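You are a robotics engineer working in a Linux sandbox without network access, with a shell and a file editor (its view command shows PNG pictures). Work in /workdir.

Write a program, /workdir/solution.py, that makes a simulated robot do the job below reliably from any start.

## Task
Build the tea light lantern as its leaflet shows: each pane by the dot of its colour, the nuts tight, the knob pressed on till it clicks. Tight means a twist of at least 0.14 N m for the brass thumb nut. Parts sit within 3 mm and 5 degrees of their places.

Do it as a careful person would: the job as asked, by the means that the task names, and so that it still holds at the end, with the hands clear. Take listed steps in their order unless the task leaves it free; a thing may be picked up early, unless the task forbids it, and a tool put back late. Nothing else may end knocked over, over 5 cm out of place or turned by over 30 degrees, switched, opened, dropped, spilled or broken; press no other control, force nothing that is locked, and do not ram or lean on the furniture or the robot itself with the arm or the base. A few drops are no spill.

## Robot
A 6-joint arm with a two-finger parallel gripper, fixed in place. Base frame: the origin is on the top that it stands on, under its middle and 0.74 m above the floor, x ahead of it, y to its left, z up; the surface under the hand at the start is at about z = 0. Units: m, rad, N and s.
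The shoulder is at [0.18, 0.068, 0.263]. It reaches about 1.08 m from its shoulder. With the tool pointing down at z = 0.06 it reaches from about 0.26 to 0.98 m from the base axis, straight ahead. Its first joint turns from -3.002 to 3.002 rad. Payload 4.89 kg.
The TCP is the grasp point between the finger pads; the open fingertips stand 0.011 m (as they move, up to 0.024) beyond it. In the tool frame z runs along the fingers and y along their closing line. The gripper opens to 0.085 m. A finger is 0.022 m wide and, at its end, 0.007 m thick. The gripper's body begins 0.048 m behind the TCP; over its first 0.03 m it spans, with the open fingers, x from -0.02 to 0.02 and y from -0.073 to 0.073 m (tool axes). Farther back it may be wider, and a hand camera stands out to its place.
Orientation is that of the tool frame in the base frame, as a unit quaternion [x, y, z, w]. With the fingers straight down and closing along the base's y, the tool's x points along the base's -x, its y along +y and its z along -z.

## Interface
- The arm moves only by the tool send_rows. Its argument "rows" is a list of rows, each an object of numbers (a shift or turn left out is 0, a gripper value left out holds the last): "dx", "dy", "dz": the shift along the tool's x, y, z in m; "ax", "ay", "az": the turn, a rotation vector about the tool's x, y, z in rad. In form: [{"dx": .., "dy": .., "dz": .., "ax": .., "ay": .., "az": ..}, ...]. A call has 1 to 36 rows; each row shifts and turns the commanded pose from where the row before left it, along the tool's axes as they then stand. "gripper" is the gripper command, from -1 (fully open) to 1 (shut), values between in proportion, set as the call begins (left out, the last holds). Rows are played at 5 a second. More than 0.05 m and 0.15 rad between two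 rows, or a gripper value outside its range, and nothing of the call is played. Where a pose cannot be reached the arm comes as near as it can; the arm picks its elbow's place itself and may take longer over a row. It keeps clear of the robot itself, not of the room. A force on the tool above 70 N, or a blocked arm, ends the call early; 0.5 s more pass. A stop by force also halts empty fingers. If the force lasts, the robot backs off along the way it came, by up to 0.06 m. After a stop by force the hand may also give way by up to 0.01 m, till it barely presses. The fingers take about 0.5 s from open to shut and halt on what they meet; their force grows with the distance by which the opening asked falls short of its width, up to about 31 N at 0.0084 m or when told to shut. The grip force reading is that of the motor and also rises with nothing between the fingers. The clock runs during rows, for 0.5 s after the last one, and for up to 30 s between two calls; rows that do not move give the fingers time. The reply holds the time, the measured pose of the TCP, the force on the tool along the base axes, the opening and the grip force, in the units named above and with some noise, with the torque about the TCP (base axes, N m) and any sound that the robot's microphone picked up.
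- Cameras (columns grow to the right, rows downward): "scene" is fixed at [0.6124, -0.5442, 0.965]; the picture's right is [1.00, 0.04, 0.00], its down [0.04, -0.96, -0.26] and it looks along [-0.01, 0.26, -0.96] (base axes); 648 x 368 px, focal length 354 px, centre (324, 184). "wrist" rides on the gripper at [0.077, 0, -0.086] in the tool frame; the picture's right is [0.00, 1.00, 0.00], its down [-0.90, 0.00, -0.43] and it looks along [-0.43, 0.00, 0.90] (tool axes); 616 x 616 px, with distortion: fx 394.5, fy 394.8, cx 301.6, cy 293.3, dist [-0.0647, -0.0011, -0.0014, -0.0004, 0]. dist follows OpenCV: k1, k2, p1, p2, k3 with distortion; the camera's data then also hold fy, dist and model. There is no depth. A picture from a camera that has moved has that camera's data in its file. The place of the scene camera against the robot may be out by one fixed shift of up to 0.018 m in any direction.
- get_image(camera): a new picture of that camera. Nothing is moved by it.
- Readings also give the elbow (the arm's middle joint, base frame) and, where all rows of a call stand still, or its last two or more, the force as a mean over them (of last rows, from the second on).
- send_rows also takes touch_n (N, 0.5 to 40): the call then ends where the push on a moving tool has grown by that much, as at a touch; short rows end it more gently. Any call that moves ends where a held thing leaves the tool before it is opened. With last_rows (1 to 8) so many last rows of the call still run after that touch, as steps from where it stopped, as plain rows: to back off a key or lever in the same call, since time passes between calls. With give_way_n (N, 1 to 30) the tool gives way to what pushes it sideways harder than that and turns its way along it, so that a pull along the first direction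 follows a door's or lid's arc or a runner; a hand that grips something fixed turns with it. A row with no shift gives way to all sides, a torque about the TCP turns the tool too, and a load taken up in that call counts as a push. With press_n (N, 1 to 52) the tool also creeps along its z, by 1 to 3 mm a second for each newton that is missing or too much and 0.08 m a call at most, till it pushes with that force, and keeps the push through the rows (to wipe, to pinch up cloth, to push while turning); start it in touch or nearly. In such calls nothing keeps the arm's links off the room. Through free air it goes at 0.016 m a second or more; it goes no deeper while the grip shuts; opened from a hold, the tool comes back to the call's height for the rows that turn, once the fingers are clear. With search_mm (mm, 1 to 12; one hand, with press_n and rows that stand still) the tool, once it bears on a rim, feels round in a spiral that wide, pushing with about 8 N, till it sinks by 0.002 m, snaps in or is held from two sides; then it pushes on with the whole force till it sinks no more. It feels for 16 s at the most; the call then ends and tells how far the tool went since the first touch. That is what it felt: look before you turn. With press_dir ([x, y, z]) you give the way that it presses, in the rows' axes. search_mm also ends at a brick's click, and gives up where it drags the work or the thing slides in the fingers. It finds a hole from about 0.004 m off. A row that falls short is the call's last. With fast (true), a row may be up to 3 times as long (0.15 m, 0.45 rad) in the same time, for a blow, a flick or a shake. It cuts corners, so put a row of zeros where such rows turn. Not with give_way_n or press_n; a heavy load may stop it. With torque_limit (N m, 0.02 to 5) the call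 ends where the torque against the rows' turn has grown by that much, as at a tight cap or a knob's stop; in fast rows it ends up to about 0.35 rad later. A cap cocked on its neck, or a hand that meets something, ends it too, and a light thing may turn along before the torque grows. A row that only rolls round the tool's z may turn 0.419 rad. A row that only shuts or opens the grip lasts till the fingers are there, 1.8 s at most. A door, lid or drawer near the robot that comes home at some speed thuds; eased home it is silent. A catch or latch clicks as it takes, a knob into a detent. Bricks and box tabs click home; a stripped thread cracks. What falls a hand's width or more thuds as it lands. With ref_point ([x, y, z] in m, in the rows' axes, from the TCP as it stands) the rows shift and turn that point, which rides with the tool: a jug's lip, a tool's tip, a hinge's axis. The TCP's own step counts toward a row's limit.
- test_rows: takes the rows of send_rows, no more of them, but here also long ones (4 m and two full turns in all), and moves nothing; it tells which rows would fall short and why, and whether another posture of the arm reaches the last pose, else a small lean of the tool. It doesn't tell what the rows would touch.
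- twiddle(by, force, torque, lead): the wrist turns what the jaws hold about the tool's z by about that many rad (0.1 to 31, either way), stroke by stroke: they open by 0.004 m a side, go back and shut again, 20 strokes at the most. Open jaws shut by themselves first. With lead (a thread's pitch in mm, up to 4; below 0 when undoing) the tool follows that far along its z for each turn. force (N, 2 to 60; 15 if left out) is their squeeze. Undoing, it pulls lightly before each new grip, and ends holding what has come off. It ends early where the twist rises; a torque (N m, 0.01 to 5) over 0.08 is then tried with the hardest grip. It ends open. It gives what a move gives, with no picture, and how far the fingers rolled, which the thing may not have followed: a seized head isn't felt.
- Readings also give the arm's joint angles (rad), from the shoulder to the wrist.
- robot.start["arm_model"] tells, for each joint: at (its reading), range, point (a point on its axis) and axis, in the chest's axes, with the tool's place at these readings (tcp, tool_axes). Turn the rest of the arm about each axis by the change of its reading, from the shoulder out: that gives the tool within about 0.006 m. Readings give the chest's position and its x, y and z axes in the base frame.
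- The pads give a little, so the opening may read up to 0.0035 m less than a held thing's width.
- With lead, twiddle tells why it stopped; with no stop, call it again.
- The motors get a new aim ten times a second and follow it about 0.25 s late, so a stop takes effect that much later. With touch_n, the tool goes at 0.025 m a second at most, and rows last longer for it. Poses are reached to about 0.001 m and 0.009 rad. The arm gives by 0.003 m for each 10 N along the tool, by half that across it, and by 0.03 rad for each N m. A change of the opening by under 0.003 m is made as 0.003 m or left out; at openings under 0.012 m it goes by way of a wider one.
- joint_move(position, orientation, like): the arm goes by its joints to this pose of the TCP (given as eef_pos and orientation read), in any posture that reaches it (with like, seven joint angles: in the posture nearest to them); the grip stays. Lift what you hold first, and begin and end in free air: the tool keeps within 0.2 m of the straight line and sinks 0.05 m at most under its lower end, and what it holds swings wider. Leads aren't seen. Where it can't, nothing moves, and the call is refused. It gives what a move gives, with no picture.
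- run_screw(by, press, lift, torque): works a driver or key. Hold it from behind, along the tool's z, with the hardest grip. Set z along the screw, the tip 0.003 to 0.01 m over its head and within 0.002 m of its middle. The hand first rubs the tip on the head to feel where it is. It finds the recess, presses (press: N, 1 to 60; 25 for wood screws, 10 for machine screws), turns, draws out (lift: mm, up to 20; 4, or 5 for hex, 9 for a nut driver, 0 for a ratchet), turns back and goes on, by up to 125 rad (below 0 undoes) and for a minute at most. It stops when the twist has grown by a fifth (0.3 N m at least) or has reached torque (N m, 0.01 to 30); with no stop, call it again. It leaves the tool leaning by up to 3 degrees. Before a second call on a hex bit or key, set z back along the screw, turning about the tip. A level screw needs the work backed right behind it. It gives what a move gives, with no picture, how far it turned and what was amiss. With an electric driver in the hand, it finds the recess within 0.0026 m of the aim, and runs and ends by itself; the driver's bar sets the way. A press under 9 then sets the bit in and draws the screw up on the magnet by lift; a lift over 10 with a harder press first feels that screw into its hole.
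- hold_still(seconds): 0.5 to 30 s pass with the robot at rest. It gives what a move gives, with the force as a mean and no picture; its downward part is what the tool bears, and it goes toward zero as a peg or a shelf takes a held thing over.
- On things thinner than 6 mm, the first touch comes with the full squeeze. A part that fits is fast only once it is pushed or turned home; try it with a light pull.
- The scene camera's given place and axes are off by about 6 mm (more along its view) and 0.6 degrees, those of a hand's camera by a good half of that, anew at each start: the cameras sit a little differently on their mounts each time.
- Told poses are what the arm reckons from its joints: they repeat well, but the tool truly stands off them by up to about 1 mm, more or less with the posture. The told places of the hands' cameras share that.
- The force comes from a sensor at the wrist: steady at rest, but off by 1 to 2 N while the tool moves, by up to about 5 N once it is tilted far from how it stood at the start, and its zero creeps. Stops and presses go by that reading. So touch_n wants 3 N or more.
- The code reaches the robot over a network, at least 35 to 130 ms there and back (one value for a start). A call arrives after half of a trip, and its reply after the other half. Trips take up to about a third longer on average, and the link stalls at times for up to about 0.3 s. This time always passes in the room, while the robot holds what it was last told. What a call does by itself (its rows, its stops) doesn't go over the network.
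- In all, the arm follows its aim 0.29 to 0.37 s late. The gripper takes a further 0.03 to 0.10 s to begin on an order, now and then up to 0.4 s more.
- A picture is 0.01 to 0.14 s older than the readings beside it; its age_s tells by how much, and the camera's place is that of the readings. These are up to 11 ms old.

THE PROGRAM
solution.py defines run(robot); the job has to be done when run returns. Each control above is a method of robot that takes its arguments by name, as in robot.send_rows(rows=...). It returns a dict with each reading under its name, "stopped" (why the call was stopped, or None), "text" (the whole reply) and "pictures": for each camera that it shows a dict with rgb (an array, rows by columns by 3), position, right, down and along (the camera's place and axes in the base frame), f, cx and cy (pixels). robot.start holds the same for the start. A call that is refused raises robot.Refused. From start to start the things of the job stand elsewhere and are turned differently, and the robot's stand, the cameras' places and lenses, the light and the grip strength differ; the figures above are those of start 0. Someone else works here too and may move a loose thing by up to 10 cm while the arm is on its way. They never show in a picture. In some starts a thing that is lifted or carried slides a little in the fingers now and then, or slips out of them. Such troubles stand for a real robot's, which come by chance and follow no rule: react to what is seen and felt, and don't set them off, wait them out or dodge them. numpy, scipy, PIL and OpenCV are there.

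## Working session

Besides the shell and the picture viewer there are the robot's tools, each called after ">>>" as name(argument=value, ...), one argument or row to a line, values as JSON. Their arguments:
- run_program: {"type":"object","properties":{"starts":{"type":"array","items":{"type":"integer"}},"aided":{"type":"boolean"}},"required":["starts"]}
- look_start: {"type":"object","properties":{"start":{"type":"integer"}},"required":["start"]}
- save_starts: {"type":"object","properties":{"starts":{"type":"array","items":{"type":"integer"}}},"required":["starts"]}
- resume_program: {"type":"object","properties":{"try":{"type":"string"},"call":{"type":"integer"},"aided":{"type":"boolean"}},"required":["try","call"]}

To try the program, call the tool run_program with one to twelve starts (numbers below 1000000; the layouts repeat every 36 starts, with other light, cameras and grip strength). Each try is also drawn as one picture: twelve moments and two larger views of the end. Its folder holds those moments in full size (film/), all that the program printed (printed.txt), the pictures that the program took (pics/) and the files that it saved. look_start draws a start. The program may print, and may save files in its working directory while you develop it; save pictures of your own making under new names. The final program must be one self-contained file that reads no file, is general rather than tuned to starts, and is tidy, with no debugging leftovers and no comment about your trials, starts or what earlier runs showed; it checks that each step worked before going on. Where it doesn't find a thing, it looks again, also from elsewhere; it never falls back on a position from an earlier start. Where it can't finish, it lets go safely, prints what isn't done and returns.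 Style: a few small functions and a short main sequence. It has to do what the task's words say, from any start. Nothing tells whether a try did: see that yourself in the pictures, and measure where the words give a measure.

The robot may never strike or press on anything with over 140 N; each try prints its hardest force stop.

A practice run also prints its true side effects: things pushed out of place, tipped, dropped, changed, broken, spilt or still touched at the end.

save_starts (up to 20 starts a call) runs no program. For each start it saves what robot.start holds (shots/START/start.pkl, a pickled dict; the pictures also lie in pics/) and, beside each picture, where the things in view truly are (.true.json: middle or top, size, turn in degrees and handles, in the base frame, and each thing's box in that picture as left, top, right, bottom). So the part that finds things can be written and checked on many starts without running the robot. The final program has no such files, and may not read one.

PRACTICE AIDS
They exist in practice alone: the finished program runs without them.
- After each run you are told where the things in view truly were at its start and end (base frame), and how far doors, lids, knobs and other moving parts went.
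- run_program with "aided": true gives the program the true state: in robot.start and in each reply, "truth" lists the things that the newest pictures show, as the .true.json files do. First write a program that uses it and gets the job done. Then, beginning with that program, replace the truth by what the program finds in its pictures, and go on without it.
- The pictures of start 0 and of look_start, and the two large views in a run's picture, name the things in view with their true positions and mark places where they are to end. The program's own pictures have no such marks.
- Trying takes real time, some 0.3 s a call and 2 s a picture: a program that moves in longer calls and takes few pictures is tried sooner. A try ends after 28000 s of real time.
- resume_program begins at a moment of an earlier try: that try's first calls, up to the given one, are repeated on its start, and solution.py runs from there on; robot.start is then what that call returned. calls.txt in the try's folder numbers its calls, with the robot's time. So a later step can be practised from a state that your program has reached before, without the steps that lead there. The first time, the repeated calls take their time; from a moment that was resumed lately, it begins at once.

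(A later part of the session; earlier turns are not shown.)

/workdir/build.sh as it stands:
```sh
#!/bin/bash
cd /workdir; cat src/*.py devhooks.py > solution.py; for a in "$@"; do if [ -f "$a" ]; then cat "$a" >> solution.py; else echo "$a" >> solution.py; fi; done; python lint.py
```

```bash
cd /workdir && cat src/f_work.py
```

```text
# ---------------------------------------------------------------- choosing grasps and places

FRAME_WALL = 45.8
EDGE_GRIP_DROP = 44  # fingers on a pane's side edges have to stay above the rods; the grooves guide it from there
FEELING_HEIGHTS = {COASTER: 8.5, HOLDER: 2, **{pane: pane.height for pane in PANES}}
SPIRAL = [(0, 0), (0, 1.1), (0, -1.1), (1.2, 0), (-1.2, 0), *circle(2.1, count=8)]


def clearance(points, things):
    """How near the points come to any of the things."""
    gaps = [30.0]
    for thing in things:
        near = norm(points[:, :2] - thing.pose[:2, 3], axis=1) < thing.shape.radius + 30
        gaps.extend(thing.distance(points[near]))
    return min(gaps)


def doubt(points, views):
    """Grows with the points behind and under which no picture has shown the bare table; the low ones count most."""
    points = points[points[:, 2] < 250][::3]
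    heights = points[:, 2]
    unseen, covered = colour_share(views, "table", np.array([points, points * (1, 1, 0)]))[0] == 0
    return (4 * np.average(unseen, weights=np.where(heights < 120, 3, 1)) + 4 * covered[heights < 160].mean()
            + np.log1p(unseen @ (heights < 40)))


def strain(tool):
    """Grows as a pose nears the end of the arm's range or the robot's own body."""
    first, roll, spare = posture(tool)
    wrist = norm((tool[:2, 3] - WRIST_TO_TCP * tool[:2, 2]) - (FIRST_AXIS, 0))
    return abs(roll) / 8 + max(0, 295 - wrist) / 4 + max(0, -1.88 - first) * 40 + max(0, 10 - spare) / 5


def grasp_at(shape, x, y, lean):
    """The tool pose that grips a shape at a spot, with a lean."""
    width, tips, corners = shape.grip
    return pointing((x, y, max(tips, corners + 11 * abs(np.sin(lean)))), 0, lean) @ flat(z=-fingertip(width))


def grasps(thing):
    """Tool poses that would hold a thing, with the opening on the way in; a lean, a narrow or an off-centre one costs."""
    shape = thing.shape
    yaws = np.arange(0, 2 * PI, PI if shape.period == PI else PI / 2 if shape.period else PI / 12)
    yaws += PI / 2 * (shape is POST_BY_ENDS)
    places = {FRAME: [(0, FRAME_WALL), (0, -FRAME_WALL)], LYING_POST: [(x, 0) for x in range(-30, 31, 15)],
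              **{pane: [(18, 0)] for pane in FLAT_PANES}}
    tight = 18 if shape in PANES else 9
    for lean, yaw, (x, y), (spare, shift) in itertools.product(
            np.arange(-60, 61, 6) * DEG, yaws, places.get(shape, [(0, 0)]), {(18, 0), (tight, 0), (tight, 5), (tight, -5)}):
        x += shift - np.clip(lean * 25, -14, 14) * (shape in PANES) + 3.5 * np.sign(lean) * (shape.tilt == 180)
        tool = thing.pose @ flat(yaw=yaw) @ grasp_at(shape, x, y, lean)
        yield 12 * abs(lean) + (18 - spare) / 4 + abs(shift) / 2, (tool, shape.grip[0] + spare)


def placings(bench, shape, hold, seat):
    """The turns in which a thing held like this can be set on its seat; the best comes first."""
    if shape is NUT and (tilt_of(hold) < PI - 3 * DEG or abs(hold[0, 3]) > 2.5):
        return []
    if shape is not shape.part:
        seat = raised(seat, EDGE_GRIP_DROP) @ inv(shape.rest)
    found = []
    first = 0 if shape.period else -yaw_of(inv(hold))
    for yaw in first + np.arange(0, 2 * PI, shape.period or PI / 4):
        tool = bench.lantern.pose @ seat @ flat(yaw=yaw) @ inv(hold)
        if reachable(tool) and reachable(raised(tool, 140 - seat[2, 3])):
            room = clearance(hand_points(tool, shape.grip[0] + 8), [bench.lantern])
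            if room > 1.2:
                found.append((max(0, 5 - room) + strain(tool), yaw))
    return [seat @ flat(yaw=yaw) for _, yaw in sorted(found)]


@functools.cache
def tipped_back(shape, degrees):
    return Tipped(shape.part, shape.tilt - degrees, shape.waist, shape.grip[0])


def overturns(shape, hold):
    """A fallen thing's shape and hold after turns about the pads that bring it to its next rest; the greatest first."""
    yaws = (0, PI) if shape in FLAT_PANES else (0,) if shape.period else yaw_of(inv(hold)) + np.array((0, PI))
    for degrees, yaw in itertools.product((0,) if shape in FLAT_PANES else (0, 5, 10, 15), yaws):
        after = tipped_back(shape, min(shape.tilt, 90) - (degrees // 3 if shape.part is POST else degrees))
        new_hold = hold @ flat(yaw=yaw) @ shape.rest @ inv(after.rest)
        palm = apply(inv(new_hold), HAND_BODY)
        tips = apply(inv(new_hold), np.vstack(fingers(round(shape.grip[0]))))
        if palm[:, 2].min() > 4 and tips[:, 2].min() > -1.5 and tilt_of(new_hold) > PI - 66 * DEG:
            yield after, new_hold


def sequel(bench, shape, hold, seat):
    """What it costs later on to hold a thing like this."""
    if not shape.tilt:
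        return 0 if seat is None or placings(bench, shape, hold, seat) else 6
    for after, new_hold in overturns(shape, hold):
        return 8 * (PI - tilt_of(new_hold)) ** 2 + (after.tilt - max(0, shape.tilt - 90)) / 4
    return 23


def sight_line(bench, tool, thing):
    """Points on the way from the camera to a thing."""
    return np.linspace((tool @ bench.seat)[:3, 3], thing.middle(), 16)


def blocked_before(bench, tool):
    """How often the fingers have met something in about this pose."""
    return sum(norm((tool - bump)[:3, 3]) < 30 and abs(tool[:3, 1] @ bump[:3, 1]) > 0.9 for bump in bench.bumps)


def plan_grasp(bench, thing, seat):
    """The best grasp that the arm can get to, its opening, and the way to the pose from which to look first."""
    def judge(tool, opening):
        if not (reachable(tool) and reachable(raised(tool, bench.lantern.shape.top() + HEADROOM))):
            return None
        points = hand_points(tool, opening)
        if clearance(points, others) < 1 or points[:, 2].min() < 0.5:
            return None
        room = min(clearance(points, others), clearance(apply(tool, HAND_BODY), others) - 6)
        hidden = sum(max(0, 10 - clearance(sight_line(bench, raised(tool, z), thing), others)) for z in (0, 80))
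        return (doubt(points, bench.overview) + np.interp(room, (-5, 1, 12), (45, 2.5, 0))
                + hidden / 8 * (thing.shape not in PANES)
                + strain(tool) + 5 * blocked_before(bench, tool) + sequel(bench, thing.shape, inv(tool) @ thing.pose, seat))

    others = bench.things(but=thing)
    for tool, opening in itertools.islice(best_first(list(grasps(thing)), judge), 60):
        way = bench.route(raised(tool, 80))
        if way and bench.arm.can_pass(*way, tool):
            note("grasp", thing.shape.name, thing.shape.tilt, tool[:3, 3], "posture", np.array(posture(tool)), "lean", (PI - tilt_of(tool)) / DEG, "way", len(way), "opening", opening, "hold x", (inv(tool) @ thing.pose)[0, 3])  # dev
            return tool, opening, way
    if thing.shape is LYING_POST:
        thing.shape = POST_BY_ENDS
        return plan_grasp(bench, thing, seat)
    raise Trouble(f"the {thing.shape.name} is out of reach")


def free_places(bench):
    """Poses on the bare table at which the held thing can be put down and taken up again; the best comes first."""
    def judge(place):
        cost = 0
        for tool in (place @ inv(bench.hold), place @ grasp_at(shape, 0, 0, -min(shape.tilt, 90) * DEG / 2)):
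            points = hand_points(tool, shape.grip[0] + 18)
            room = clearance(points, others)
            if room < 5 or points[:, 2].min() < -5 or not reachable(tool) or not reachable(raised(tool, 140)):
                return None
            cost += 2 * doubt(points, bench.overview) + (30 - room) / 10 + strain(tool)
        return cost

    shape, others, options = bench.held.shape, bench.things(but=bench.held), []
    middle = bearing(bench.lantern.pose[:2, 3])
    turns = np.arange(0, 2 * PI, PI / 4) if shape.tilt or tilt_of(bench.hold) < PI - 0.3 else (0,)
    for distance, yaw in itertools.product(range(370, 800, 30), middle + np.arange(-0.84, 0.85, 0.06)):
        spot = heading(yaw) * distance
        rings = np.array([circle(radius, *spot[:2], 16) for radius in (8, shape.radius, shape.radius + 20, shape.radius + 55)])
        rings = np.dstack([rings, np.zeros((4, 16))])
        bare = colour_share(bench.overview, "table", rings)[0] > 0.25
        if (bare[:3].all() and clearance(rings[:3].reshape(-1, 3) + UP * 5, others) > 10
                and norm(spot - bench.lantern.pose[:3, 3]) > 165):
            cost = norm(spot - bench.arm.pose[:3, 3]) / 300 + 4 * (1 - bare[3].mean())
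            options += [(cost, (flat(*spot, yaw + turn + PI - yaw_of(inv(bench.hold))),)) for turn in turns]
    return [place for place, in itertools.islice(best_first(options, judge), 12)]


# ---------------------------------------------------------------- handling

def approach(bench, thing, seat):
    """Goes over a loose thing and measures it from there; gives the tool pose for the grasp and the opening."""
    tool, opening, way = plan_grasp(bench, thing, seat)
    shape, planned = thing.shape, thing.pose
    if not bench.move(*way, gripper=-1.0):
        raise Trouble(f"the way to the {shape.name} was blocked")
    views = []
    for aside in (45, -45) if shape in PANES else (0,):
        if aside:
            bench.move(way[-1] @ flat(y=aside, z=-20))
        views.append(bench.look())
    if not bench.recognise(views, thing, 8):
        raise Trouble(f"the {shape.name} has gone from its place")
    if abs(yaw_of(inv(planned) @ thing.pose)) > 0.3:
        return approach(bench, thing, seat)
    return thing.pose @ inv(planned) @ tool, opening


def straddle(bench, tool):
    """Gets the fingers round a flat pane, which is hardly narrower than they open; tells whether that worked.

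    One finger comes down beside the pane and nudges it along while the other is let down.
    """
    def canted(degrees, aside, height):
        return hinge @ pose((0, aside, height), (-degrees * DEG, 0, 0)) @ inv(hinge) @ tool

    corner = min(apply(tool, [(x, FULL_GAP / 2, fingertip(FULL_GAP)) for x in (-11, 11)]), key=lambda point: point[2])
    hinge = flat(*corner, bearing(tool[:3, 1]) - PI / 2)
    bench.move(canted(4, 3, 4), step=4, touch_n=6)
    bench.move(canted(4, 3, -5), step=0.7, touch_n=3)
    level = (bench.arm.pose - canted(4, 3, 0))[2, 3] + 0.9
    note("  straddle", level, bench.arm.reply["ft_force"])  # dev
    bench.move(canted(4, 3, level), canted(4, -1, level), step=2)
    arrived = bench.move(canted(0, -3.5, level), step=0.5, touch_n=8)
    note("  straddled", arrived, (inv(hinge) @ bench.arm.pose @ inv(tool) @ hinge)[:3, 3], bench.arm.reply["ft_force"])  # dev
    return level < 1.5 and arrived


def pick(bench, thing, seat):
    """Takes a loose thing, after a last look with the fingers round it, and lifts it."""
    tool, opening = approach(bench, thing, seat)
    arm, shape = bench.arm, thing.shape
    width, tips, _ = shape.grip
    arm.grip(opening)
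    bench.move(raised(tool, 80))
    arrived = bench.move(raised(tool, shape.height - tips + 8), step=5, touch_n=6)
    arm.settle()
    if not (arrived and (straddle(bench, tool) if shape in FLAT_PANES else bench.move(tool, step=4, touch_n=6))):
        bench.bumps.append(tool)
        raise Trouble(f"the fingers met something beside the {shape.name}")
    if shape.part not in PANES:
        arm.settle()
        before = thing.pose
        if not bench.recognise([bench.look()], thing, 5) or norm((thing.pose - before)[:3, 3]) > 3:
            raise Trouble(f"the {shape.name} has gone from its place")
    if shape in PANES:
        arm.settle()
    arm.grip(width - (4 if shape.part is TEA_LIGHT else 10 if shape in FLAT_PANES else 5))
    note("  closed", width, arm.asked, arm.gap, arm.reply["grasp_force"])  # dev
    if arm.empty() or arm.gap > width + (1.2 if shape is NUT else 2.5):
        arm.grip(opening)
        bench.forget(thing)
        raise Trouble(f"the fingers did not close on the {shape.name} as they should")
    take_hold(bench, thing)
    bench.move(raised(arm.aim, 25), step=8)


def take_hold(bench, thing):
    """Measures how the fingers have closed on a thing."""
    view, shape = bench.look(), thing.shape
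    place = view.tool @ squared(shape, inv(view.tool) @ thing.pose)
    if shape in FLAT_PANES:
        place, _ = locate([view], shape, thing.pose, bench.things(but=thing), 8)
        place = nearest_turn(place, flat(yaw=bearing((view.tool - place)[:2, 3])), PI) @ shape.rest
        shape = thing.shape = tipped_back(shape, 90)
        place = place @ inv(shape.rest)
    elif shape not in PANES:
        along_pads = flat(*place[:3, 3], bearing(view.tool[:3, 1]) + PI / 2)
        place = refine([view], shape, place, (2, 0, 0, 0, 0, 0), bench.things(but=thing), along_pads)
    note("  hold moved", view.tool[:3, :3].T @ (place - thing.pose)[:3, 3], turn_of(inv(thing.pose) @ place) / DEG, match([view], shape, place, 0)[1])  # dev
    bench.held, bench.hold, bench.origin = thing, inv(view.tool) @ place, place
    bench.imprint = Imprint(view, shape, place)


def squared(shape, hold):
    """A hold as the shut pads enforce it: midway between them, with its faces flat on them."""
    closing = np.round(hold[1, :3]) if shape.period else unit(hold[1, :3] * (1, 1, 0))
    pads = flat(z=12)
    hold = pads @ pose(turn=swing(hold[:3, :3] @ closing, np.array([0, 1.0, 0]))) @ inv(pads) @ hold
    hold[1, 3] = np.sign(hold[1, 3]) * FRAME_WALL * (shape is FRAME)
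    return hold


def check_hold(bench, view):
    """Notices where the held thing has slid in the fingers."""
    hold, score = follow(view, bench.imprint, bench.hold)
    slide = view.tool[:3, :3] @ (hold - bench.hold)[:3, 3]
    note("  hold", (hold - bench.hold)[:3, 3], turn_of(hold @ inv(bench.hold)) / DEG, score, "gap", bench.arm.gap)  # dev
    show(view, bench.held.shape, view.tool @ hold)  # dev
    if score > GOOD_FIT and (norm(slide[:2]) > 1.3 or abs(slide[2]) > 2):
        note("  SLID")  # dev
        bench.hold = hold
    bench.held.pose = view.tool @ bench.hold


def line_up(bench, goal):
    """Brings the held thing's foot exactly to a pose."""
    arm = bench.arm
    bench.move(goal @ inv(bench.hold), step=15)
    for _ in range(5):
        miss = (goal - arm.pose @ bench.hold)[:3, 3]
        if abs(miss[:2]).max() < 0.58:
            break
        bench.move(pose(np.round(miss) * (1, 1, 0)) @ arm.aim)
    note("  miss", miss, _)  # dev


def foot_height(bench):
    return (bench.arm.pose @ bench.hold)[2, 3] - bench.lantern.pose[2, 3]


def lower(bench, height, step, force):
    """Lowers the held thing's foot to a height; tells whether it got there without touching."""
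    depth = foot_height(bench) - height
    arrived = depth < 0.5 or bench.move(raised(bench.arm.aim, -depth), step=step, touch_n=force)
    note("  lower", height, arrived, "foot", (inv(bench.lantern.pose) @ bench.arm.pose @ bench.hold)[:3, 3], np.array(bench.arm.reply["ft_force"]))  # dev
    return arrived


def sink(bench, entry, floor):
    """Feels the held thing in past an entry and down onto a floor; tells whether it rests there.

    A pane may have slid down in the fingers unseen, so it may come to rest early.
    """
    early = 26 if bench.held.shape in PANES else 2.3
    if lower(bench, max(entry - 4, floor + 1), 1, 4) and lower(bench, floor + 6, 3.5, 6):
        lower(bench, floor - 6, 1, 6)
    if floor + 1.5 < foot_height(bench) < max(entry - 3, floor + 4):
        lower(bench, floor - 6, 1, 10)
    return foot_height(bench) - floor < early


def sight(bench):
    view = bench.look()
    if bench.held.shape not in PANES:
        check_hold(bench, view)
    bench.locate_lantern(view)


def insert(bench, seat, entry):
    """Sets the held thing on its seat, feeling round in a spiral where it catches on the rim."""
    shape = bench.held.shape
    over = raised(seat, entry + 5 - seat[2, 3])
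    high = raised(seat, bench.lantern.shape.top() + HEADROOM - seat[2, 3])
    if not bench.travel(bench.lantern.pose @ high @ inv(bench.hold)):
        raise Trouble("the way to the lantern was blocked")
    sight(bench)
    bench.move(bench.lantern.pose @ high @ inv(bench.hold))
    if shape in PANES:
        line_up(bench, bench.lantern.pose @ raised(over, 25))
    if not bench.move(bench.lantern.pose @ raised(over, 3) @ inv(bench.hold), step=4, touch_n=5):
        raise Trouble(f"the {shape.name} met something over the lantern")
    for attempt, offset in enumerate(SPIRAL[:5] if shape in PANES else SPIRAL):
        if attempt % 3 == 0:
            sight(bench)
        line_up(bench, bench.lantern.pose @ over @ flat(*offset))
        if sink(bench, entry, seat[2, 3]):
            return
        stuck_inside = shape in PANES and foot_height(bench) < entry - 20
        bench.move(raised(bench.arm.aim, entry + 5 - foot_height(bench)), step=8)
        if stuck_inside:
            break
    raise Trouble(f"the {shape.name} would not go into its place")


def release(bench):
    """Opens the fingers a little and draws them up, clear of the thing."""
    thing, bench.held = bench.held, None
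    thing.pose = bench.arm.pose @ bench.hold
    bench.arm.grip(thing.shape.grip[0] + 8)
    bench.move(raised(bench.arm.aim, 10), raised(bench.arm.aim, 70))
    bench.arm.grip(FULL_GAP)


def touch_down(bench, places):
    """Lowers the held thing onto the first of the places that the arm can get to, and gives that place."""
    for place in places:
        way = bench.route(raised(place, 90) @ inv(bench.hold))
        if way and bench.arm.can_pass(*way, place @ inv(bench.hold)):
            note("touch down", bench.held.shape.name, bench.held.shape.tilt, place[:3, 3], "lean", 180 - tilt_of(bench.hold) / DEG)  # dev
            if bench.move(*way) and lower(bench, place[2, 3] + 30, 5, 6):
                line_up(bench, raised(place, 30))
                if lower(bench, place[2, 3] + 6, 3, 5):
                    lower(bench, place[2, 3] - 12, 1, 5)
                return place
    raise Trouble(f"there is no place to put the {bench.held.shape.name} down")


def set_down(bench):
    """Puts the held thing on the bare table, or a pane back into its rack."""
    thing = bench.held
    place = touch_down(bench, [bench.origin] if thing.shape in PANES else free_places(bench) + [bench.origin])
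    release(bench)
    thing.pose = flat(*thing.pose[:2, 3], place[2, 3], yaw_of(place))


def stand_up(bench):
    """Turns the held, fallen thing towards upright as far as the hand can, puts it down and sees how it comes to rest."""
    thing = bench.held
    for shape, hold in [*overturns(thing.shape, bench.hold), (thing.shape, bench.hold)]:
        thing.shape, bench.hold = shape, hold
        if places := free_places(bench):
            break
    touch_down(bench, places)
    release(bench)
    bench.forget(thing)
    bench.inspect(thing.middle(), apply(thing.pose, (-100, 0, 0)))
    if bench.lacking(thing.shape.part):
        bench.review(thing.middle())


def square_up(bench):
    """Stands the held pane on the table between loose fingers and grips it anew, straight from above."""
    arm, shape = bench.arm, bench.held.shape
    place = flat(*touch_down(bench, free_places(bench))[:3, 3], bearing(arm.aim[:3, 1]) - PI / 2)
    thing, bench.held = bench.held, None
    arm.grip(12)
    bench.move(place @ grasp_at(shape, 0, 0, 0), step=4, turn_step=0.06)
    arm.settle()
    arm.grip(0)
    view = bench.look()
    place = view.tool @ squared(shape, inv(view.tool) @ place)
    place = max((place @ flat(x) for x in np.arange(-14, 14, 0.5)), key=lambda trial: match([view], PANE_CORNER, trial, 0)[1])
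    place = refine([view], PANE_CORNER, place, (1, 0, 0, 0, 0, 0))
    note("  squared up", (inv(view.tool) @ place)[:3, 3], match([view], PANE_CORNER, place, 0)[1], len(view.edges(PANE_CORNER, place)[0]))  # dev
    bench.held, bench.hold = thing, inv(view.tool) @ place
    bench.move(raised(arm.aim, 30), step=8)


def lay_flat(bench):
    """Lays a pane that is held by its side edges on the table again."""
    thing = bench.held
    lying = FLAT_PANES[PANES.index(thing.shape.part)]
    thing.shape, bench.hold = lying, bench.hold @ thing.shape.rest @ inv(lying.rest)
    set_down(bench)


def regrip(bench):
    shape = bench.held.shape
    if shape.part in PANES:
        (square_up if shape in PANES else lay_flat)(bench)
    else:
        (set_down if shape is shape.part else stand_up)(bench)


def feel_top(bench, shape, seat):
    """Feels with the shut fingers whether the pane or cup on a seat is all the way down."""
    arm = bench.arm
    top = bench.lantern.pose @ raised(seat, FEELING_HEIGHTS[shape])
    tools = sorted((top @ flat(yaw=yaw) @ pointing((0, 3.5, fingertip(0)), 0)
                    for yaw in np.arange(0, 2 * PI, shape.period or PI / 2)),
                   key=lambda tool: norm(turn_of(inv(arm.aim) @ tool)))
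    arm.grip(0)
    tool = next((tool for tool in tools if bench.travel(raised(tool, 45))), None)
    if tool is None:
        raise Trouble(f"the top of the {shape.name} is out of reach")
    if bench.move(raised(tool, 5), step=4, touch_n=10):
        bench.move(raised(tool, -6), step=1, touch_n=4)
    height = (arm.pose - tool)[2, 3]
    note("  top", height)  # dev
    bench.move(raised(tool, 60))
    arm.grip(FULL_GAP)
    return -3 < height < 1.6


def press_home(bench, seat):
    """Presses on the knob with the shut fingers, harder each time; tells whether it clicked."""
    arm = bench.arm
    top = bench.lantern.pose @ raised(seat, KNOB.height + fingertip(0))
    tool = min((pointing(top[:3, 3], yaw_of(top) + yaw) for yaw in (0, PI)), key=strain)
    arm.grip(0)
    if not bench.travel(raised(tool, 12)):
        raise Trouble("the way to the knob was blocked")
    arm.settle()
    bench.move(raised(tool, -5), step=1.5, touch_n=4)
    for force in (12, 22, 32, 42, 50):
        if "snap" not in arm.sounds:
            arm.act(bench.robot.send_rows(rows=[{"dz": 0.0}] * 8, press_n=force))
            note("  press", force, arm.pose[2, 3] - tool[2, 3], arm.reply["ft_force"], arm.sounds)  # dev
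    bench.move(raised(arm.aim, 70))
    arm.grip(FULL_GAP)
    return "snap" in arm.sounds


def screw_down(bench):
    """Turns the held nut down its rod until it is tight."""
    rolled = 0
    for _ in range(6):
        reply = bench.arm.act(bench.robot.twiddle(by=DEV_BY, force=15, torque=0.2, lead=1))
        rolled += reply["fingers rolled"]
        note("  twiddle", rolled, foot_height(bench), reply["stopped"], bench.arm.sounds)  # dev
        if DEV_BY < 20: return True  # dev
        if reply["stopped"] and "torque asked" in reply["stopped"]:
            return foot_height(bench) < FRAME_TOP + 2.5
    return False
```

```bash
cd /workdir && ./build.sh DEV_BY=20 && cat sm.sh fl.sh && ls runs | tail -8 && df -h /workdir | tail -1
```

```text
unused []
#!/bin/bash
for d in runs/$1_start*; do echo "== ${d#*_start}: $(grep -c hemmed $d/log.txt)h $(grep -c squared $d/log.txt)q $(grep -c SLID $d/log.txt)s | $(grep -E "TROUBLE|SLIP|left False" $d/log.txt | grep -v 'slipped out' | sed 's/TROUBLE the //; s/ from its place//; s/\] .*/]/' | cut -c1-60 | head -${2:-8} | tr -s ' ' | tr '\n' ';')"; done
for d in runs/$1_start*; do echo "== ${d#*_start}"; grep -E "FLIP|TROUBLE|SLIP|  top |^ *[0-9]* grasp (coaster|holder|tea)|accept (coaster|holder|tea)" $d/log.txt | awk '$1>45' | sed -E 's/\[[^]]*\]//g; s/posture//; s/ way.*//; s/tea light/tea/; s/TROUBLE the/!/; s/ from its place//; s/(accept [a-z]+ [0-9]+) [-0-9. ]+ /\1 /; s/lean ([0-9]+)\.[0-9]+/L\1/; s/coaster/co/; s/holder/ho/; s/accept/acc/; s/grasp/gr/' | tr -s ' ' | cut -c1-40 | tr '\n' ';'; echo; done
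032_start3
032_start31
032_start9
033_start13
033_start19
033_start24
033_start31
033_start9
/dev/vda        252G  7.3G   74G   9% /
```

>>> run_program(
  starts=[72,73,74,75,76,77,78,79,80,81,82,83],
)

```text
start 72: the program ran to its end; ended at 1042 s after 747 calls; force stops 0; side effects: ln pane red is still touched; picture: runs/034_start72/film.png
truly, at the start (base frame, m): slate lantern base middle [0.609, -0.309, 0.056], turned 137.0 degrees; cork coaster middle [0.335, -0.056, 0.007], turned 75.0 degrees; tea light holder middle [0.534, -0.153, 0.007], turned 152.0 degrees; white tea light middle [0.633, -0.145, 0.014], turned -136.0 degrees; grooved post middle [0.375, -0.122, 0.039], turned 179.0 degrees; grooved post middle [0.37, -0.192, 0.039], turned -74.0 degrees; grooved post middle [0.342, -0.241, 0.039], turned -51.0 degrees; grooved post middle [0.427, -0.25, 0.039], turned -60.0 degrees; red pane middle [0.805, -0.458, 0.042], turned -35.0 degrees; yellow pane middle [0.758, -0.527, 0.042], turned -35.0 degrees; green pane middle [0.828, -0.425, 0.042], turned -35.0 degrees; blue pane middle [0.781, -0.494, 0.042], turned -35.0 degrees; top frame middle [0.504, -0.021, 0.017], turned -54.0 degrees; copper vent cowl middle [0.415, -0.372, 0.025], turned -25.0 degrees; brass thumb nut middle [0.539, -0.484, 0.009], turned 177.0 degrees; brass thumb nut middle [0.58, -0.45, 0.009], turned -155.0 degrees
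truly, at the end (base frame, m): slate lantern base middle [0.609, -0.308, 0.056], turned 136.0 degrees; cork coaster middle [0.609, -0.308, 0.023], turned 47.0 degrees; tea light holder middle [0.609, -0.307, 0.032], turned 124.0 degrees; white tea light middle [0.609, -0.308, 0.042], turned -149.0 degrees; grooved post middle [0.611, -0.376, 0.056], turned -134.0 degrees; grooved post middle [0.677, -0.307, 0.056], turned -44.0 degrees; grooved post middle [0.541, -0.309, 0.056], turned 136.0 degrees; grooved post middle [0.607, -0.24, 0.056], turned -43.0 degrees; red pane middle [0.642, -0.272, 0.227], turned -44.0 degrees; yellow pane middle [0.758, -0.527, 0.042], turned -35.0 degrees; green pane middle [0.828, -0.425, 0.042], turned -35.0 degrees; blue pane middle [0.781, -0.494, 0.042], turned -35.0 degrees; top frame middle [0.504, -0.021, 0.017], turned -54.0 degrees; copper vent cowl middle [0.415, -0.372, 0.025], turned -25.0 degrees; brass thumb nut middle [0.539, -0.484, 0.009], turned 177.0 degrees; brass thumb nut middle [0.58, -0.45, 0.009], turned -155.0 degrees
Not done: the red pane would not go into its place, so the lantern has only 7 of its parts.

start 73: the program ran to its end; ended at 1544 s after 683 calls; force stops 0; side effects: none; picture: runs/034_start73/film.png
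truly, at the start (base frame, m): slate lantern base middle [0.569, -0.275, 0.056], turned -55.0 degrees; cork coaster middle [0.238, -0.187, 0.007], turned 45.0 degrees; tea light holder middle [0.294, -0.315, 0.007], turned 22.0 degrees; white tea light middle [0.516, -0.092, 0.014], turned -118.0 degrees; grooved post middle [0.445, -0.332, 0.039], turned -134.0 degrees; grooved post middle [0.409, -0.292, 0.039], turned -50.0 degrees; grooved post middle [0.542, -0.038, 0.039], turned 110.0 degrees; grooved post middle [0.381, -0.006, 0.039], turned -142.0 degrees; red pane middle [0.78, -0.441, 0.042], turned -47.0 degrees; yellow pane middle [0.719, -0.497, 0.042], turned -47.0 degrees; green pane middle [0.81, -0.414, 0.042], turned -47.0 degrees; blue pane middle [0.748, -0.47, 0.042], turned -47.0 degrees; top frame middle [0.488, 0.067, 0.017], turned -39.0 degrees; copper vent cowl middle [0.64, -0.123, 0.025], turned 43.0 degrees; brass thumb nut middle [0.561, -0.473, 0.009], turned 170.0 degrees; brass thumb nut middle [0.655, -0.376, 0.009], turned -43.0 degrees
truly, at the end (base frame, m): slate lantern base middle [0.566, -0.274, 0.056], turned -55.0 degrees; grooved post middle [0.5, -0.262, 0.056], turned 125.0 degrees; grooved post middle [0.555, -0.341, 0.056], turned -146.0 degrees; grooved post middle [0.578, -0.207, 0.056], turned 37.0 degrees; red pane middle [0.528, -0.302, 0.057], turned -55.0 degrees; blue pane middle [0.54, -0.235, 0.057], turned 35.0 degrees; top frame middle [0.566, -0.274, 0.1], turned -55.0 degrees; copper vent cowl middle [0.566, -0.275, 0.123], turned -27.0 degrees; brass thumb nut middle [0.555, -0.341, 0.114], turned 146.0 degrees; brass thumb nut middle [0.5, -0.262, 0.114], turned -55.0 degrees; brass thumb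 nut middle [0.578, -0.207, 0.114], turned -142.0 degrees; brass thumb nut middle [0.633, -0.286, 0.114], turned 6.0 degrees; wooden knob middle [0.566, -0.275, 0.153], turned -75.0 degrees; pane rack middle [0.764, -0.456, 0.01], turned -48.0 degrees; lantern leaflet middle [0.806, -0.04, 0.133], turned -45.0 degrees; frame rest middle [0.488, 0.067, 0.006], turned -40.0 degrees
The lantern is built.

start 74: the program ran to its end; ended at 1661 s after 807 calls; force stops 0; side effects: none; picture: runs/034_start74/film.png
truly, at the start (base frame, m): slate lantern base middle [0.536, -0.245, 0.056], turned -62.0 degrees; cork coaster middle [0.363, -0.054, 0.007], turned -99.0 degrees; tea light holder middle [0.217, -0.093, 0.007], turned -139.0 degrees; white tea light middle [0.634, -0.097, 0.014], turned -34.0 degrees; grooved post middle [0.427, -0.382, 0.039], turned -165.0 degrees; grooved post middle [0.274, -0.166, 0.039], turned 93.0 degrees; grooved post middle [0.308, -0.097, 0.039], turned 130.0 degrees; grooved post middle [0.538, -0.077, 0.039], turned -16.0 degrees; red pane middle [0.783, -0.397, 0.042], turned -35.0 degrees; yellow pane middle [0.735, -0.465, 0.042], turned -35.0 degrees; green pane middle [0.807, -0.364, 0.042], turned -35.0 degrees; blue pane middle [0.758, -0.433, 0.042], turned -35.0 degrees; top frame middle [0.476, 0.023, 0.017], turned -52.0 degrees; copper vent cowl middle [0.69, -0.172, 0.025], turned -118.0 degrees; brass thumb nut middle [0.683, -0.505, 0.009], turned 154.0 degrees; brass thumb nut middle [0.647, -0.341, 0.009], turned 45.0 degrees
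truly, at the end (base frame, m): slate lantern base middle [0.533, -0.242, 0.056], turned -63.0 degrees; grooved post middle [0.512, -0.307, 0.056], turned -155.0 degrees; top frame middle [0.533, -0.242, 0.1], turned -63.0 degrees; copper vent cowl middle [0.533, -0.242, 0.123], turned 179.0 degrees; brass thumb nut middle [0.468, -0.222, 0.114], turned 160.0 degrees; brass thumb nut middle [0.512, -0.307, 0.114], turned -64.0 degrees; brass thumb nut middle [0.598, -0.263, 0.114], turned -164.0 degrees; brass thumb nut middle [0.553, -0.178, 0.114], turned -138.0 degrees; wooden knob middle [0.533, -0.242, 0.153], turned -175.0 degrees; lantern leaflet middle [0.784, -0.029, 0.133], turned -45.0 degrees; frame rest middle [0.477, 0.023, 0.006], turned -52.0 degrees; pane rack middle [0.77, -0.415, 0.01], turned -35.0 degrees; wick pin middle [0.276, 0.067, 0.064], turned -45.0 degrees; wick pin middle [0.307, 0.098, 0.064], turned -45.0 degrees
The lantern is built.

start 75: the program ran to its end; ended at 1732 s after 831 calls; force stops 0; side effects: none; picture: runs/034_start75/film.png
truly, at the start (base frame, m): slate lantern base middle [0.562, -0.272, 0.056], turned 134.0 degrees; cork coaster middle [0.44, -0.34, 0.007], turned 53.0 degrees; tea light holder middle [0.356, -0.095, 0.007], turned -164.0 degrees; white tea light middle [0.476, -0.124, 0.014], turned 46.0 degrees; grooved post middle [0.318, -0.255, 0.039], turned 157.0 degrees; grooved post middle [0.255, -0.214, 0.039], turned -143.0 degrees; grooved post middle [0.397, -0.142, 0.039], turned -155.0 degrees; grooved post middle [0.528, -0.029, 0.039], turned -130.0 degrees; red pane middle [0.695, -0.472, 0.042], turned -54.0 degrees; yellow pane middle [0.627, -0.522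, 0.042], turned -54.0 degrees; green pane middle [0.727, -0.449, 0.042], turned -54.0 degrees; blue pane middle [0.66, -0.498, 0.042], turned -54.0 degrees; top frame middle [0.454, 0.026, 0.017], turned -45.0 degrees; copper vent cowl middle [0.614, -0.127, 0.025], turned -29.0 degrees; brass thumb nut middle [0.544, -0.414, 0.009], turned 62.0 degrees; brass thumb nut middle [0.614, -0.383, 0.009], turned -53.0 degrees
truly, at the end (base frame, m): slate lantern base middle [0.559, -0.27, 0.056], turned 134.0 degrees; grooved post middle [0.491, -0.268, 0.056], turned 134.0 degrees; grooved post middle [0.561, -0.201, 0.056], turned 43.0 degrees; grooved post middle [0.558, -0.337, 0.056], turned -137.0 degrees; green pane middle [0.525, -0.303, 0.057], turned -47.0 degrees; top frame middle [0.559, -0.269, 0.1], turned -47.0 degrees; copper vent cowl middle [0.559, -0.27, 0.123], turned -91.0 degrees; brass thumb nut middle [0.491, -0.268, 0.114], turned 161.0 degrees; brass thumb nut middle [0.627, -0.271, 0.114], turned 70.0 degrees; brass thumb nut middle [0.561, -0.202, 0.114], turned 127.0 degrees; brass thumb nut middle [0.558, -0.337, 0.114], turned 35.0 degrees; wooden knob middle [0.559, -0.27, 0.153], turned 127.0 degrees; pane rack middle [0.678, -0.485, 0.01], turned -54.0 degrees; lantern leaflet middle [0.748, -0.002, 0.133], turned -42.0 degrees
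The lantern is built.

start 76: the program ran to its end; ended at 1507 s after 700 calls; force stops 0; side effects: none; picture: runs/034_start76/film.png
truly, at the start (base frame, m): slate lantern base middle [0.583, -0.227, 0.056], turned -129.0 degrees; cork coaster middle [0.356, -0.161, 0.007], turned 16.0 degrees; tea light holder middle [0.258, -0.02, 0.007], turned -135.0 degrees; white tea light middle [0.618, -0.088, 0.014], turned 51.0 degrees; grooved post middle [0.403, 0.099, 0.039], turned 56.0 degrees; grooved post middle [0.484, -0.159, 0.039], turned -154.0 degrees; grooved post middle [0.323, 0.003, 0.039], turned -176.0 degrees; grooved post middle [0.322, -0.283, 0.039], turned -107.0 degrees; red pane middle [0.717, -0.493, 0.042], turned -50.0 degrees; yellow pane middle [0.653, -0.546, 0.042], turned -50.0 degrees; green pane middle [0.748, -0.467, 0.042], turned -50.0 degrees; blue pane middle [0.684, -0.521, 0.042], turned -50.0 degrees; top frame middle [0.465, 0.015, 0.017], turned -44.0 degrees; copper vent cowl middle [0.439, -0.401, 0.025], turned -179.0 degrees; brass thumb nut middle [0.619, -0.407, 0.009], turned 14.0 degrees; brass thumb nut middle [0.557, -0.37, 0.009], turned -24.0 degrees
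truly, at the end (base frame, m): slate lantern base middle [0.58, -0.224, 0.056], turned -129.0 degrees; grooved post middle [0.573, -0.156, 0.056], turned 51.0 degrees; grooved post middle [0.588, -0.291, 0.056], turned -129.0 degrees; grooved post middle [0.513, -0.231, 0.056], turned 142.0 degrees; red pane middle [0.543, -0.194, 0.057], turned 51.0 degrees; yellow pane middle [0.551, -0.26, 0.057], turned -38.0 degrees; top frame middle [0.58, -0.223, 0.1], turned -38.0 degrees; copper vent cowl middle [0.58, -0.223, 0.123], turned -158.0 degrees; brass thumb nut middle [0.648, -0.216, 0.114], turned -49.0 degrees; brass thumb nut middle [0.588, -0.291, 0.114], turned -97.0 degrees; brass thumb nut middle [0.513, -0.231, 0.114], turned 62.0 degrees; brass thumb nut middle [0.573, -0.156, 0.114], turned 44.0 degrees; wooden knob middle [0.58, -0.223, 0.153], turned -152.0 degrees; lantern leaflet middle [0.763, -0.016, 0.133], turned -46.0 degrees; frame rest middle [0.465, 0.015, 0.006], turned -44.0 degrees; pane rack middle [0.7, -0.507, 0.01], turned -50.0 degrees
The lantern is built.

start 77: the program ran to its end; ended at 1493 s after 684 calls; force stops 0; side effects: none; picture: runs/034_start77/film.png
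truly, at the start (base frame, m): slate lantern base middle [0.215, -0.563, 0.056], turned -91.0 degrees; cork coaster middle [0.244, -0.327, 0.007], turned 174.0 degrees; tea light holder middle [0.057, -0.535, 0.007], turned -62.0 degrees; white tea light middle [0.34, -0.481, 0.014], turned 41.0 degrees; grooved post middle [0.203, -0.395, 0.039], turned -130.0 degrees; grooved post middle [0.107, -0.317, 0.039], turned 86.0 degrees; grooved post middle [0.125, -0.411, 0.039], turned 93.0 degrees; grooved post middle [0.249, -0.214, 0.039], turned -54.0 degrees; red pane middle [0.285, -0.843, 0.042], turned -101.0 degrees; yellow pane middle [0.203, -0.828, 0.042], turned -101.0 degrees; green pane middle [0.324, -0.851, 0.042], turned -101.0 degrees; blue pane middle [0.242, -0.835, 0.042], turned -101.0 degrees; top frame middle [0.357, -0.341, 0.017], turned -86.0 degrees; copper vent cowl middle [0.371, -0.571, 0.025], turned -104.0 degrees; brass thumb nut middle [-0.008, -0.671, 0.009], turned 141.0 degrees; brass thumb nut middle [0.193, -0.683, 0.009], turned -105.0 degrees
truly, at the end (base frame, m): slate lantern base middle [0.215, -0.559, 0.056], turned -92.0 degrees; grooved post middle [0.166, -0.606, 0.056], turned 179.0 degrees; grooved post middle [0.262, -0.609, 0.056], turned -92.0 degrees; top frame middle [0.216, -0.559, 0.1], turned -92.0 degrees; copper vent cowl middle [0.216, -0.558, 0.123], turned -136.0 degrees; brass thumb nut middle [0.166, -0.606, 0.114], turned 142.0 degrees; brass thumb nut middle [0.168, -0.51, 0.114], turned -92.0 degrees; brass thumb nut middle [0.262, -0.608, 0.114], turned 148.0 degrees; brass thumb nut middle [0.264, -0.512, 0.114], turned -15.0 degrees; wooden knob middle [0.216, -0.558, 0.153], turned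 -10.0 degrees; lantern leaflet middle [0.539, -0.588, 0.133], turned -89.0 degrees; frame rest middle [0.358, -0.341, 0.006], turned -86.0 degrees; pane rack middle [0.263, -0.839, 0.01], turned -101.0 degrees
The lantern is built.

start 78: the program ran to its end; ended at 2095 s after 982 calls; force stops 0; side effects: none; picture: runs/034_start78/film.png
truly, at the start (base frame, m): slate lantern base middle [0.619, -0.477, 0.056], turned 37.0 degrees; cork coaster middle [0.393, -0.232, 0.007], turned -33.0 degrees; tea light holder middle [0.448, -0.321, 0.007], turned -179.0 degrees; white tea light middle [0.776, -0.251, 0.014], turned -51.0 degrees; grooved post middle [0.494, -0.278, 0.039], turned 7.0 degrees; grooved post middle [0.384, -0.41, 0.039], turned 29.0 degrees; grooved post middle [0.732, -0.165, 0.039], turned -153.0 degrees; grooved post middle [0.518, -0.403, 0.039], turned -170.0 degrees; red pane middle [0.892, -0.586, 0.042], turned -49.0 degrees; yellow pane middle [0.829, -0.641, 0.042], turned -49.0 degrees; green pane middle [0.922, -0.56, 0.042], turned -49.0 degrees; blue pane middle [0.859, -0.615, 0.042], turned -49.0 degrees; top frame middle [0.588, -0.168, 0.017], turned -49.0 degrees; copper vent cowl middle [0.714, -0.331, 0.025], turned -9.0 degrees; brass thumb nut middle [0.773, -0.537, 0.009], turned 70.0 degrees; brass thumb nut middle [0.744, -0.442, 0.009], turned -84.0 degrees
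truly, at the end (base frame, m): slate lantern base middle [0.618, -0.474, 0.056], turned 38.0 degrees; grooved post middle [0.61, -0.541, 0.056], turned -143.0 degrees; grooved post middle [0.552, -0.465, 0.056], turned 128.0 degrees; grooved post middle [0.627, -0.407, 0.056], turned 39.0 degrees; green pane middle [0.59, -0.437, 0.057], turned 37.0 degrees; blue pane middle [0.581, -0.503, 0.057], turned -53.0 degrees; top frame middle [0.619, -0.475, 0.1], turned -53.0 degrees; copper vent cowl middle [0.619, -0.474, 0.123], turned -62.0 degrees; brass thumb nut middle [0.627, -0.407, 0.114], turned 77.0 degrees; brass thumb nut middle [0.686, -0.483, 0.114], turned -45.0 degrees; brass thumb nut middle [0.551, -0.466, 0.114], turned 131.0 degrees; brass thumb nut middle [0.61, -0.542, 0.114], turned -60.0 degrees; wooden knob middle [0.619, -0.474, 0.153], turned -55.0 degrees; pane rack middle [0.877, -0.599, 0.01], turned -49.0 degrees; frame rest middle [0.588, -0.168, 0.006], turned -49.0 degrees
The lantern is built.

start 79: the program ran to its end; ended at 1619 s after 763 calls; force stops 0; side effects: none; picture: runs/034_start79/film.png
truly, at the start (base frame, m): slate lantern base middle [0.667, -0.357, 0.056], turned -53.0 degrees; cork coaster middle [0.374, -0.38, 0.007], turned 46.0 degrees; tea light holder middle [0.473, -0.426, 0.007], turned -161.0 degrees; white tea light middle [0.677, -0.151, 0.014], turned 157.0 degrees; grooved post middle [0.552, -0.267, 0.039], turned 173.0 degrees; grooved post middle [0.489, -0.012, 0.039], turned -32.0 degrees; grooved post middle [0.535, -0.184, 0.039], turned -148.0 degrees; grooved post middle [0.402, -0.174, 0.039], turned -140.0 degrees; red pane middle [0.97, -0.463, 0.042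], turned -43.0 degrees; yellow pane middle [0.913, -0.524, 0.042], turned -43.0 degrees; green pane middle [0.998, -0.434, 0.042], turned -43.0 degrees; blue pane middle [0.94, -0.495, 0.042], turned -43.0 degrees; top frame middle [0.578, -0.091, 0.017], turned -45.0 degrees; copper vent cowl middle [0.761, -0.238, 0.025], turned -45.0 degrees; brass thumb nut middle [0.771, -0.512, 0.009], turned 30.0 degrees; brass thumb nut middle [0.775, -0.443, 0.009], turned -60.0 degrees
truly, at the end (base frame, m): slate lantern base middle [0.665, -0.357, 0.056], turned -53.0 degrees; grooved post middle [0.675, -0.289, 0.056], turned 38.0 degrees; grooved post middle [0.597, -0.347, 0.056], turned 125.0 degrees; grooved post middle [0.655, -0.424, 0.056], turned -145.0 degrees; red pane middle [0.626, -0.385, 0.057], turned -53.0 degrees; yellow pane middle [0.913, -0.524, 0.042], turned -43.0 degrees; blue pane middle [0.636, -0.319, 0.057], turned 37.0 degrees; top frame middle [0.664, -0.357, 0.1], turned -53.0 degrees; copper vent cowl middle [0.665, -0.356, 0.123], turned -98.0 degrees; brass thumb nut middle [0.732, -0.366, 0.114], turned -4.0 degrees; brass thumb nut middle [0.655, -0.424, 0.114], turned -25.0 degrees; brass thumb nut middle [0.597, -0.347, 0.114], turned 73.0 degrees; brass thumb nut middle [0.674, -0.289, 0.114], turned -15.0 degrees; wooden knob middle [0.665, -0.356, 0.153], turned -105.0 degrees; lantern leaflet middle [0.884, -0.126, 0.133], turned -46.0 degrees; frame rest middle [0.578, -0.09, 0.006], turned -45.0 degrees
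The lantern is built.

start 80: the program ran to its end; ended at 1468 s after 676 calls; force stops 0; side effects: none; picture: runs/034_start80/film.png
truly, at the start (base frame, m): slate lantern base middle [0.629, -0.255, 0.056], turned -45.0 degrees; cork coaster middle [0.377, -0.299, 0.007], turned -100.0 degrees; tea light holder middle [0.583, -0.439, 0.007], turned -97.0 degrees; white tea light middle [0.618, -0.065, 0.014], turned -121.0 degrees; grooved post middle [0.561, -0.126, 0.039], turned -30.0 degrees; grooved post middle [0.524, -0.099, 0.039], turned 99.0 degrees; grooved post middle [0.468, -0.061, 0.039], turned -103.0 degrees; grooved post middle [0.403, -0.162, 0.039], turned 153.0 degrees; red pane middle [0.85, -0.418, 0.042], turned -51.0 degrees; yellow pane middle [0.785, -0.47, 0.042], turned -51.0 degrees; green pane middle [0.882, -0.393, 0.042], turned -51.0 degrees; blue pane middle [0.816, -0.445, 0.042], turned -51.0 degrees; top frame middle [0.525, 0.037, 0.017], turned -50.0 degrees; copper vent cowl middle [0.715, -0.148, 0.025], turned -38.0 degrees; brass thumb nut middle [0.692, -0.536, 0.009], turned 59.0 degrees; brass thumb nut middle [0.687, -0.414, 0.009], turned 131.0 degrees
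truly, at the end (base frame, m): slate lantern base middle [0.626, -0.252, 0.056], turned -45.0 degrees; grooved post middle [0.558, -0.252, 0.056], turned 134.0 degrees; grooved post middle [0.626, -0.32, 0.056], turned -133.0 degrees; top frame middle [0.627, -0.252, 0.1], turned -45.0 degrees; copper vent cowl middle [0.627, -0.252, 0.123], turned -69.0 degrees; brass thumb nut middle [0.694, -0.252, 0.114], turned 44.0 degrees; brass thumb nut middle [0.627, -0.32, 0.114], turned 85.0 degrees; brass thumb nut middle [0.626, -0.184, 0.114], turned 28.0 degrees; brass thumb nut middle [0.559, -0.252, 0.114], turned -155.0 degrees; wooden knob middle [0.627, -0.252, 0.153], turned -84.0 degrees; lantern leaflet middle [0.808, 0.018, 0.133], turned -43.0 degrees; pane rack middle [0.834, -0.43, 0.01], turned -52.0 degrees; frame rest middle [0.525, 0.037, 0.006], turned -50.0 degrees
The lantern is built.

start 81: the program ran to its end; ended at 1678 s after 780 calls; force stops 0; side effects: none; picture: runs/034_start81/film.png
truly, at the start (base frame, m): slate lantern base middle [0.325, 0.711, 0.056], turned 46.0 degrees; cork coaster middle [0.314, 0.472, 0.007], turned 136.0 degrees; tea light holder middle [0.115, 0.641, 0.007], turned 159.0 degrees; white tea light middle [0.194, 0.605, 0.014], turned -77.0 degrees; grooved post middle [0.228, 0.415, 0.039], turned 67.0 degrees; grooved post middle [0.241, 0.567, 0.039], turned -116.0 degrees; grooved post middle [0.365, 0.597, 0.039], turned -151.0 degrees; grooved post middle [0.1, 0.741, 0.039], turned 66.0 degrees; red pane middle [0.55, 0.846, 0.042], turned 35.0 degrees; yellow pane middle [0.598, 0.777, 0.042], turned 35.0 degrees; green pane middle [0.528, 0.879, 0.042], turned 35.0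 degrees; blue pane middle [0.575, 0.81, 0.042], turned 35.0 degrees; top frame middle [0.043, 0.55, 0.017], turned 40.0 degrees; copper vent cowl middle [0.19, 0.791, 0.025], turned 43.0 degrees; brass thumb nut middle [0.5, 0.696, 0.009], turned 26.0 degrees; brass thumb nut middle [0.473, 0.763, 0.009], turned 143.0 degrees
truly, at the end (base frame, m): slate lantern base middle [0.324, 0.71, 0.056], turned 46.0 degrees; grooved post middle [0.324, 0.642, 0.056], turned -134.0 degrees; grooved post middle [0.391, 0.71, 0.056], turned -44.0 degrees; red pane middle [0.357, 0.676, 0.057], turned 46.0 degrees; top frame middle [0.324, 0.71, 0.1], turned 45.0 degrees; copper vent cowl middle [0.323, 0.71, 0.123], turned -2.0 degrees; brass thumb nut middle [0.256, 0.709, 0.114], turned 7.0 degrees; brass thumb nut middle [0.323, 0.778, 0.114], turned 97.0 degrees; brass thumb nut middle [0.392, 0.71, 0.114], turned 62.0 degrees; brass thumb nut middle [0.324, 0.642, 0.114], turned 139.0 degrees; wooden knob middle [0.323, 0.71, 0.153], turned -71.0 degrees; lantern leaflet middle [0.097, 0.929, 0.133], turned 47.0 degrees; pane rack middle [0.562, 0.83, 0.01], turned 35.0 degrees; frame rest middle [0.043, 0.55, 0.006], turned 40.0 degrees
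The lantern is built.

start 82: the program ran to its end; ended at 1710 s after 858 calls; force stops 0; side effects: none; picture: runs/034_start82/film.png
truly, at the start (base frame, m): slate lantern base middle [0.486, -0.198, 0.056], turned 152.0 degrees; cork coaster middle [0.358, -0.04, 0.007], turned 96.0 degrees; tea light holder middle [0.305, -0.19, 0.007], turned 126.0 degrees; white tea light middle [0.64, -0.081, 0.014], turned 110.0 degrees; grooved post middle [0.717, -0.09, 0.039], turned 11.0 degrees; grooved post middle [0.33, -0.113, 0.039], turned 107.0 degrees; grooved post middle [0.658, -0.214, 0.039], turned -140.0 degrees; grooved post middle [0.444, -0.028, 0.039], turned -137.0 degrees; red pane middle [0.797, -0.383, 0.042], turned -46.0 degrees; yellow pane middle [0.737, -0.441, 0.042], turned -46.0 degrees; green pane middle [0.826, -0.355, 0.042], turned -46.0 degrees; blue pane middle [0.766, -0.413, 0.042], turned -46.0 degrees; top frame middle [0.502, 0.043, 0.017], turned -43.0 degrees; copper vent cowl middle [0.788, -0.212, 0.025], turned -51.0 degrees; brass thumb nut middle [0.632, -0.469, 0.009], turned -158.0 degrees; brass thumb nut middle [0.698, -0.298, 0.009], turned -168.0 degrees
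truly, at the end (base frame, m): slate lantern base middle [0.482, -0.196, 0.056], turned 151.0 degrees; grooved post middle [0.417, -0.215, 0.056], turned 151.0 degrees; grooved post middle [0.502, -0.261, 0.056], turned -119.0 degrees; top frame middle [0.483, -0.196, 0.1], turned -119.0 degrees; copper vent cowl middle [0.482, -0.196, 0.123], turned -41.0 degrees; brass thumb nut middle [0.417, -0.215, 0.114], turned -159.0 degrees; brass thumb nut middle [0.501, -0.261, 0.114], turned 38.0 degrees; brass thumb nut middle [0.463, -0.131, 0.114], turned 118.0 degrees; brass thumb nut middle [0.547, -0.177, 0.114], turned 30.0 degrees; wooden knob middle [0.482, -0.196, 0.153], turned -104.0 degrees; pane rack middle [0.319, -0.376, 0.01], turned -43.0 degrees; frame rest middle [0.501, 0.044, 0.006], turned -43.0 degrees; lantern leaflet middle [0.819, 0.006, 0.133], turned -45.0 degrees; wick pin middle [0.405, 0.199, 0.064], turned -45.0 degrees
The lantern is built.

start 83: the program crashed; ended at 1748 s after 870 calls; force stops 0; side effects: none; picture: runs/034_start83/film.png
truly, at the start (base frame, m): slate lantern base middle [0.7, -0.396, 0.056], turned -45.0 degrees; cork coaster middle [0.513, -0.44, 0.007], turned -57.0 degrees; tea light holder middle [0.558, -0.515, 0.007], turned 161.0 degrees; white tea light middle [0.665, -0.222, 0.014], turned -2.0 degrees; grooved post middle [0.522, -0.073, 0.039], turned -28.0 degrees; grooved post middle [0.448, -0.331, 0.039], turned -16.0 degrees; grooved post middle [0.542, -0.244, 0.039], turned -36.0 degrees; grooved post middle [0.731, -0.177, 0.039], turned 6.0 degrees; red pane middle [0.931, -0.528, 0.042], turned -37.0 degrees; yellow pane middle [0.88, -0.594, 0.042], turned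 -37.0 degrees; green pane middle [0.955, -0.496, 0.042], turned -37.0 degrees; blue pane middle [0.904, -0.563, 0.042], turned -37.0 degrees; top frame middle [0.603, -0.132, 0.017], turned -46.0 degrees; copper vent cowl middle [0.754, -0.261, 0.025], turned -34.0 degrees; brass thumb nut middle [0.757, -0.588, 0.009], turned 49.0 degrees; brass thumb nut middle [0.839, -0.483, 0.009], turned -56.0 degrees
truly, at the end (base frame, m): slate lantern base middle [0.698, -0.394, 0.056], turned -46.0 degrees; cork coaster middle [0.699, -0.394, 0.023], turned -58.0 degrees; white tea light middle [0.699, -0.394, 0.042], turned -33.0 degrees; grooved post middle [0.766, -0.395, 0.056], turned -43.0 degrees; grooved post middle [0.697, -0.462, 0.056], turned -136.0 degrees; grooved post middle [0.63, -0.392, 0.056], turned 133.0 degrees; grooved post middle [0.699, -0.327, 0.056], turned 44.0 degrees; red pane middle [0.662, -0.427, 0.057], turned -46.0 degrees; yellow pane middle [0.731, -0.429, 0.057], turned 43.0 degrees; green pane middle [0.732, -0.361, 0.057], turned -46.0 degrees; top frame middle [0.698, -0.394, 0.1], turned -46.0 degrees; copper vent cowl middle [0.754, -0.261, 0.025], turned -34.0 degrees; brass thumb nut middle [0.63, -0.393, 0.114], turned 34.0 degrees; brass thumb nut middle [0.656, -0.396, 0.032], turned -99.0 degrees; brass thumb nut middle [0.697, -0.462, 0.114], turned 124.0 degrees; brass thumb nut middle [0.699, -0.326, 0.114], turned 42.0 degrees
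dev stop: no nut was found
```

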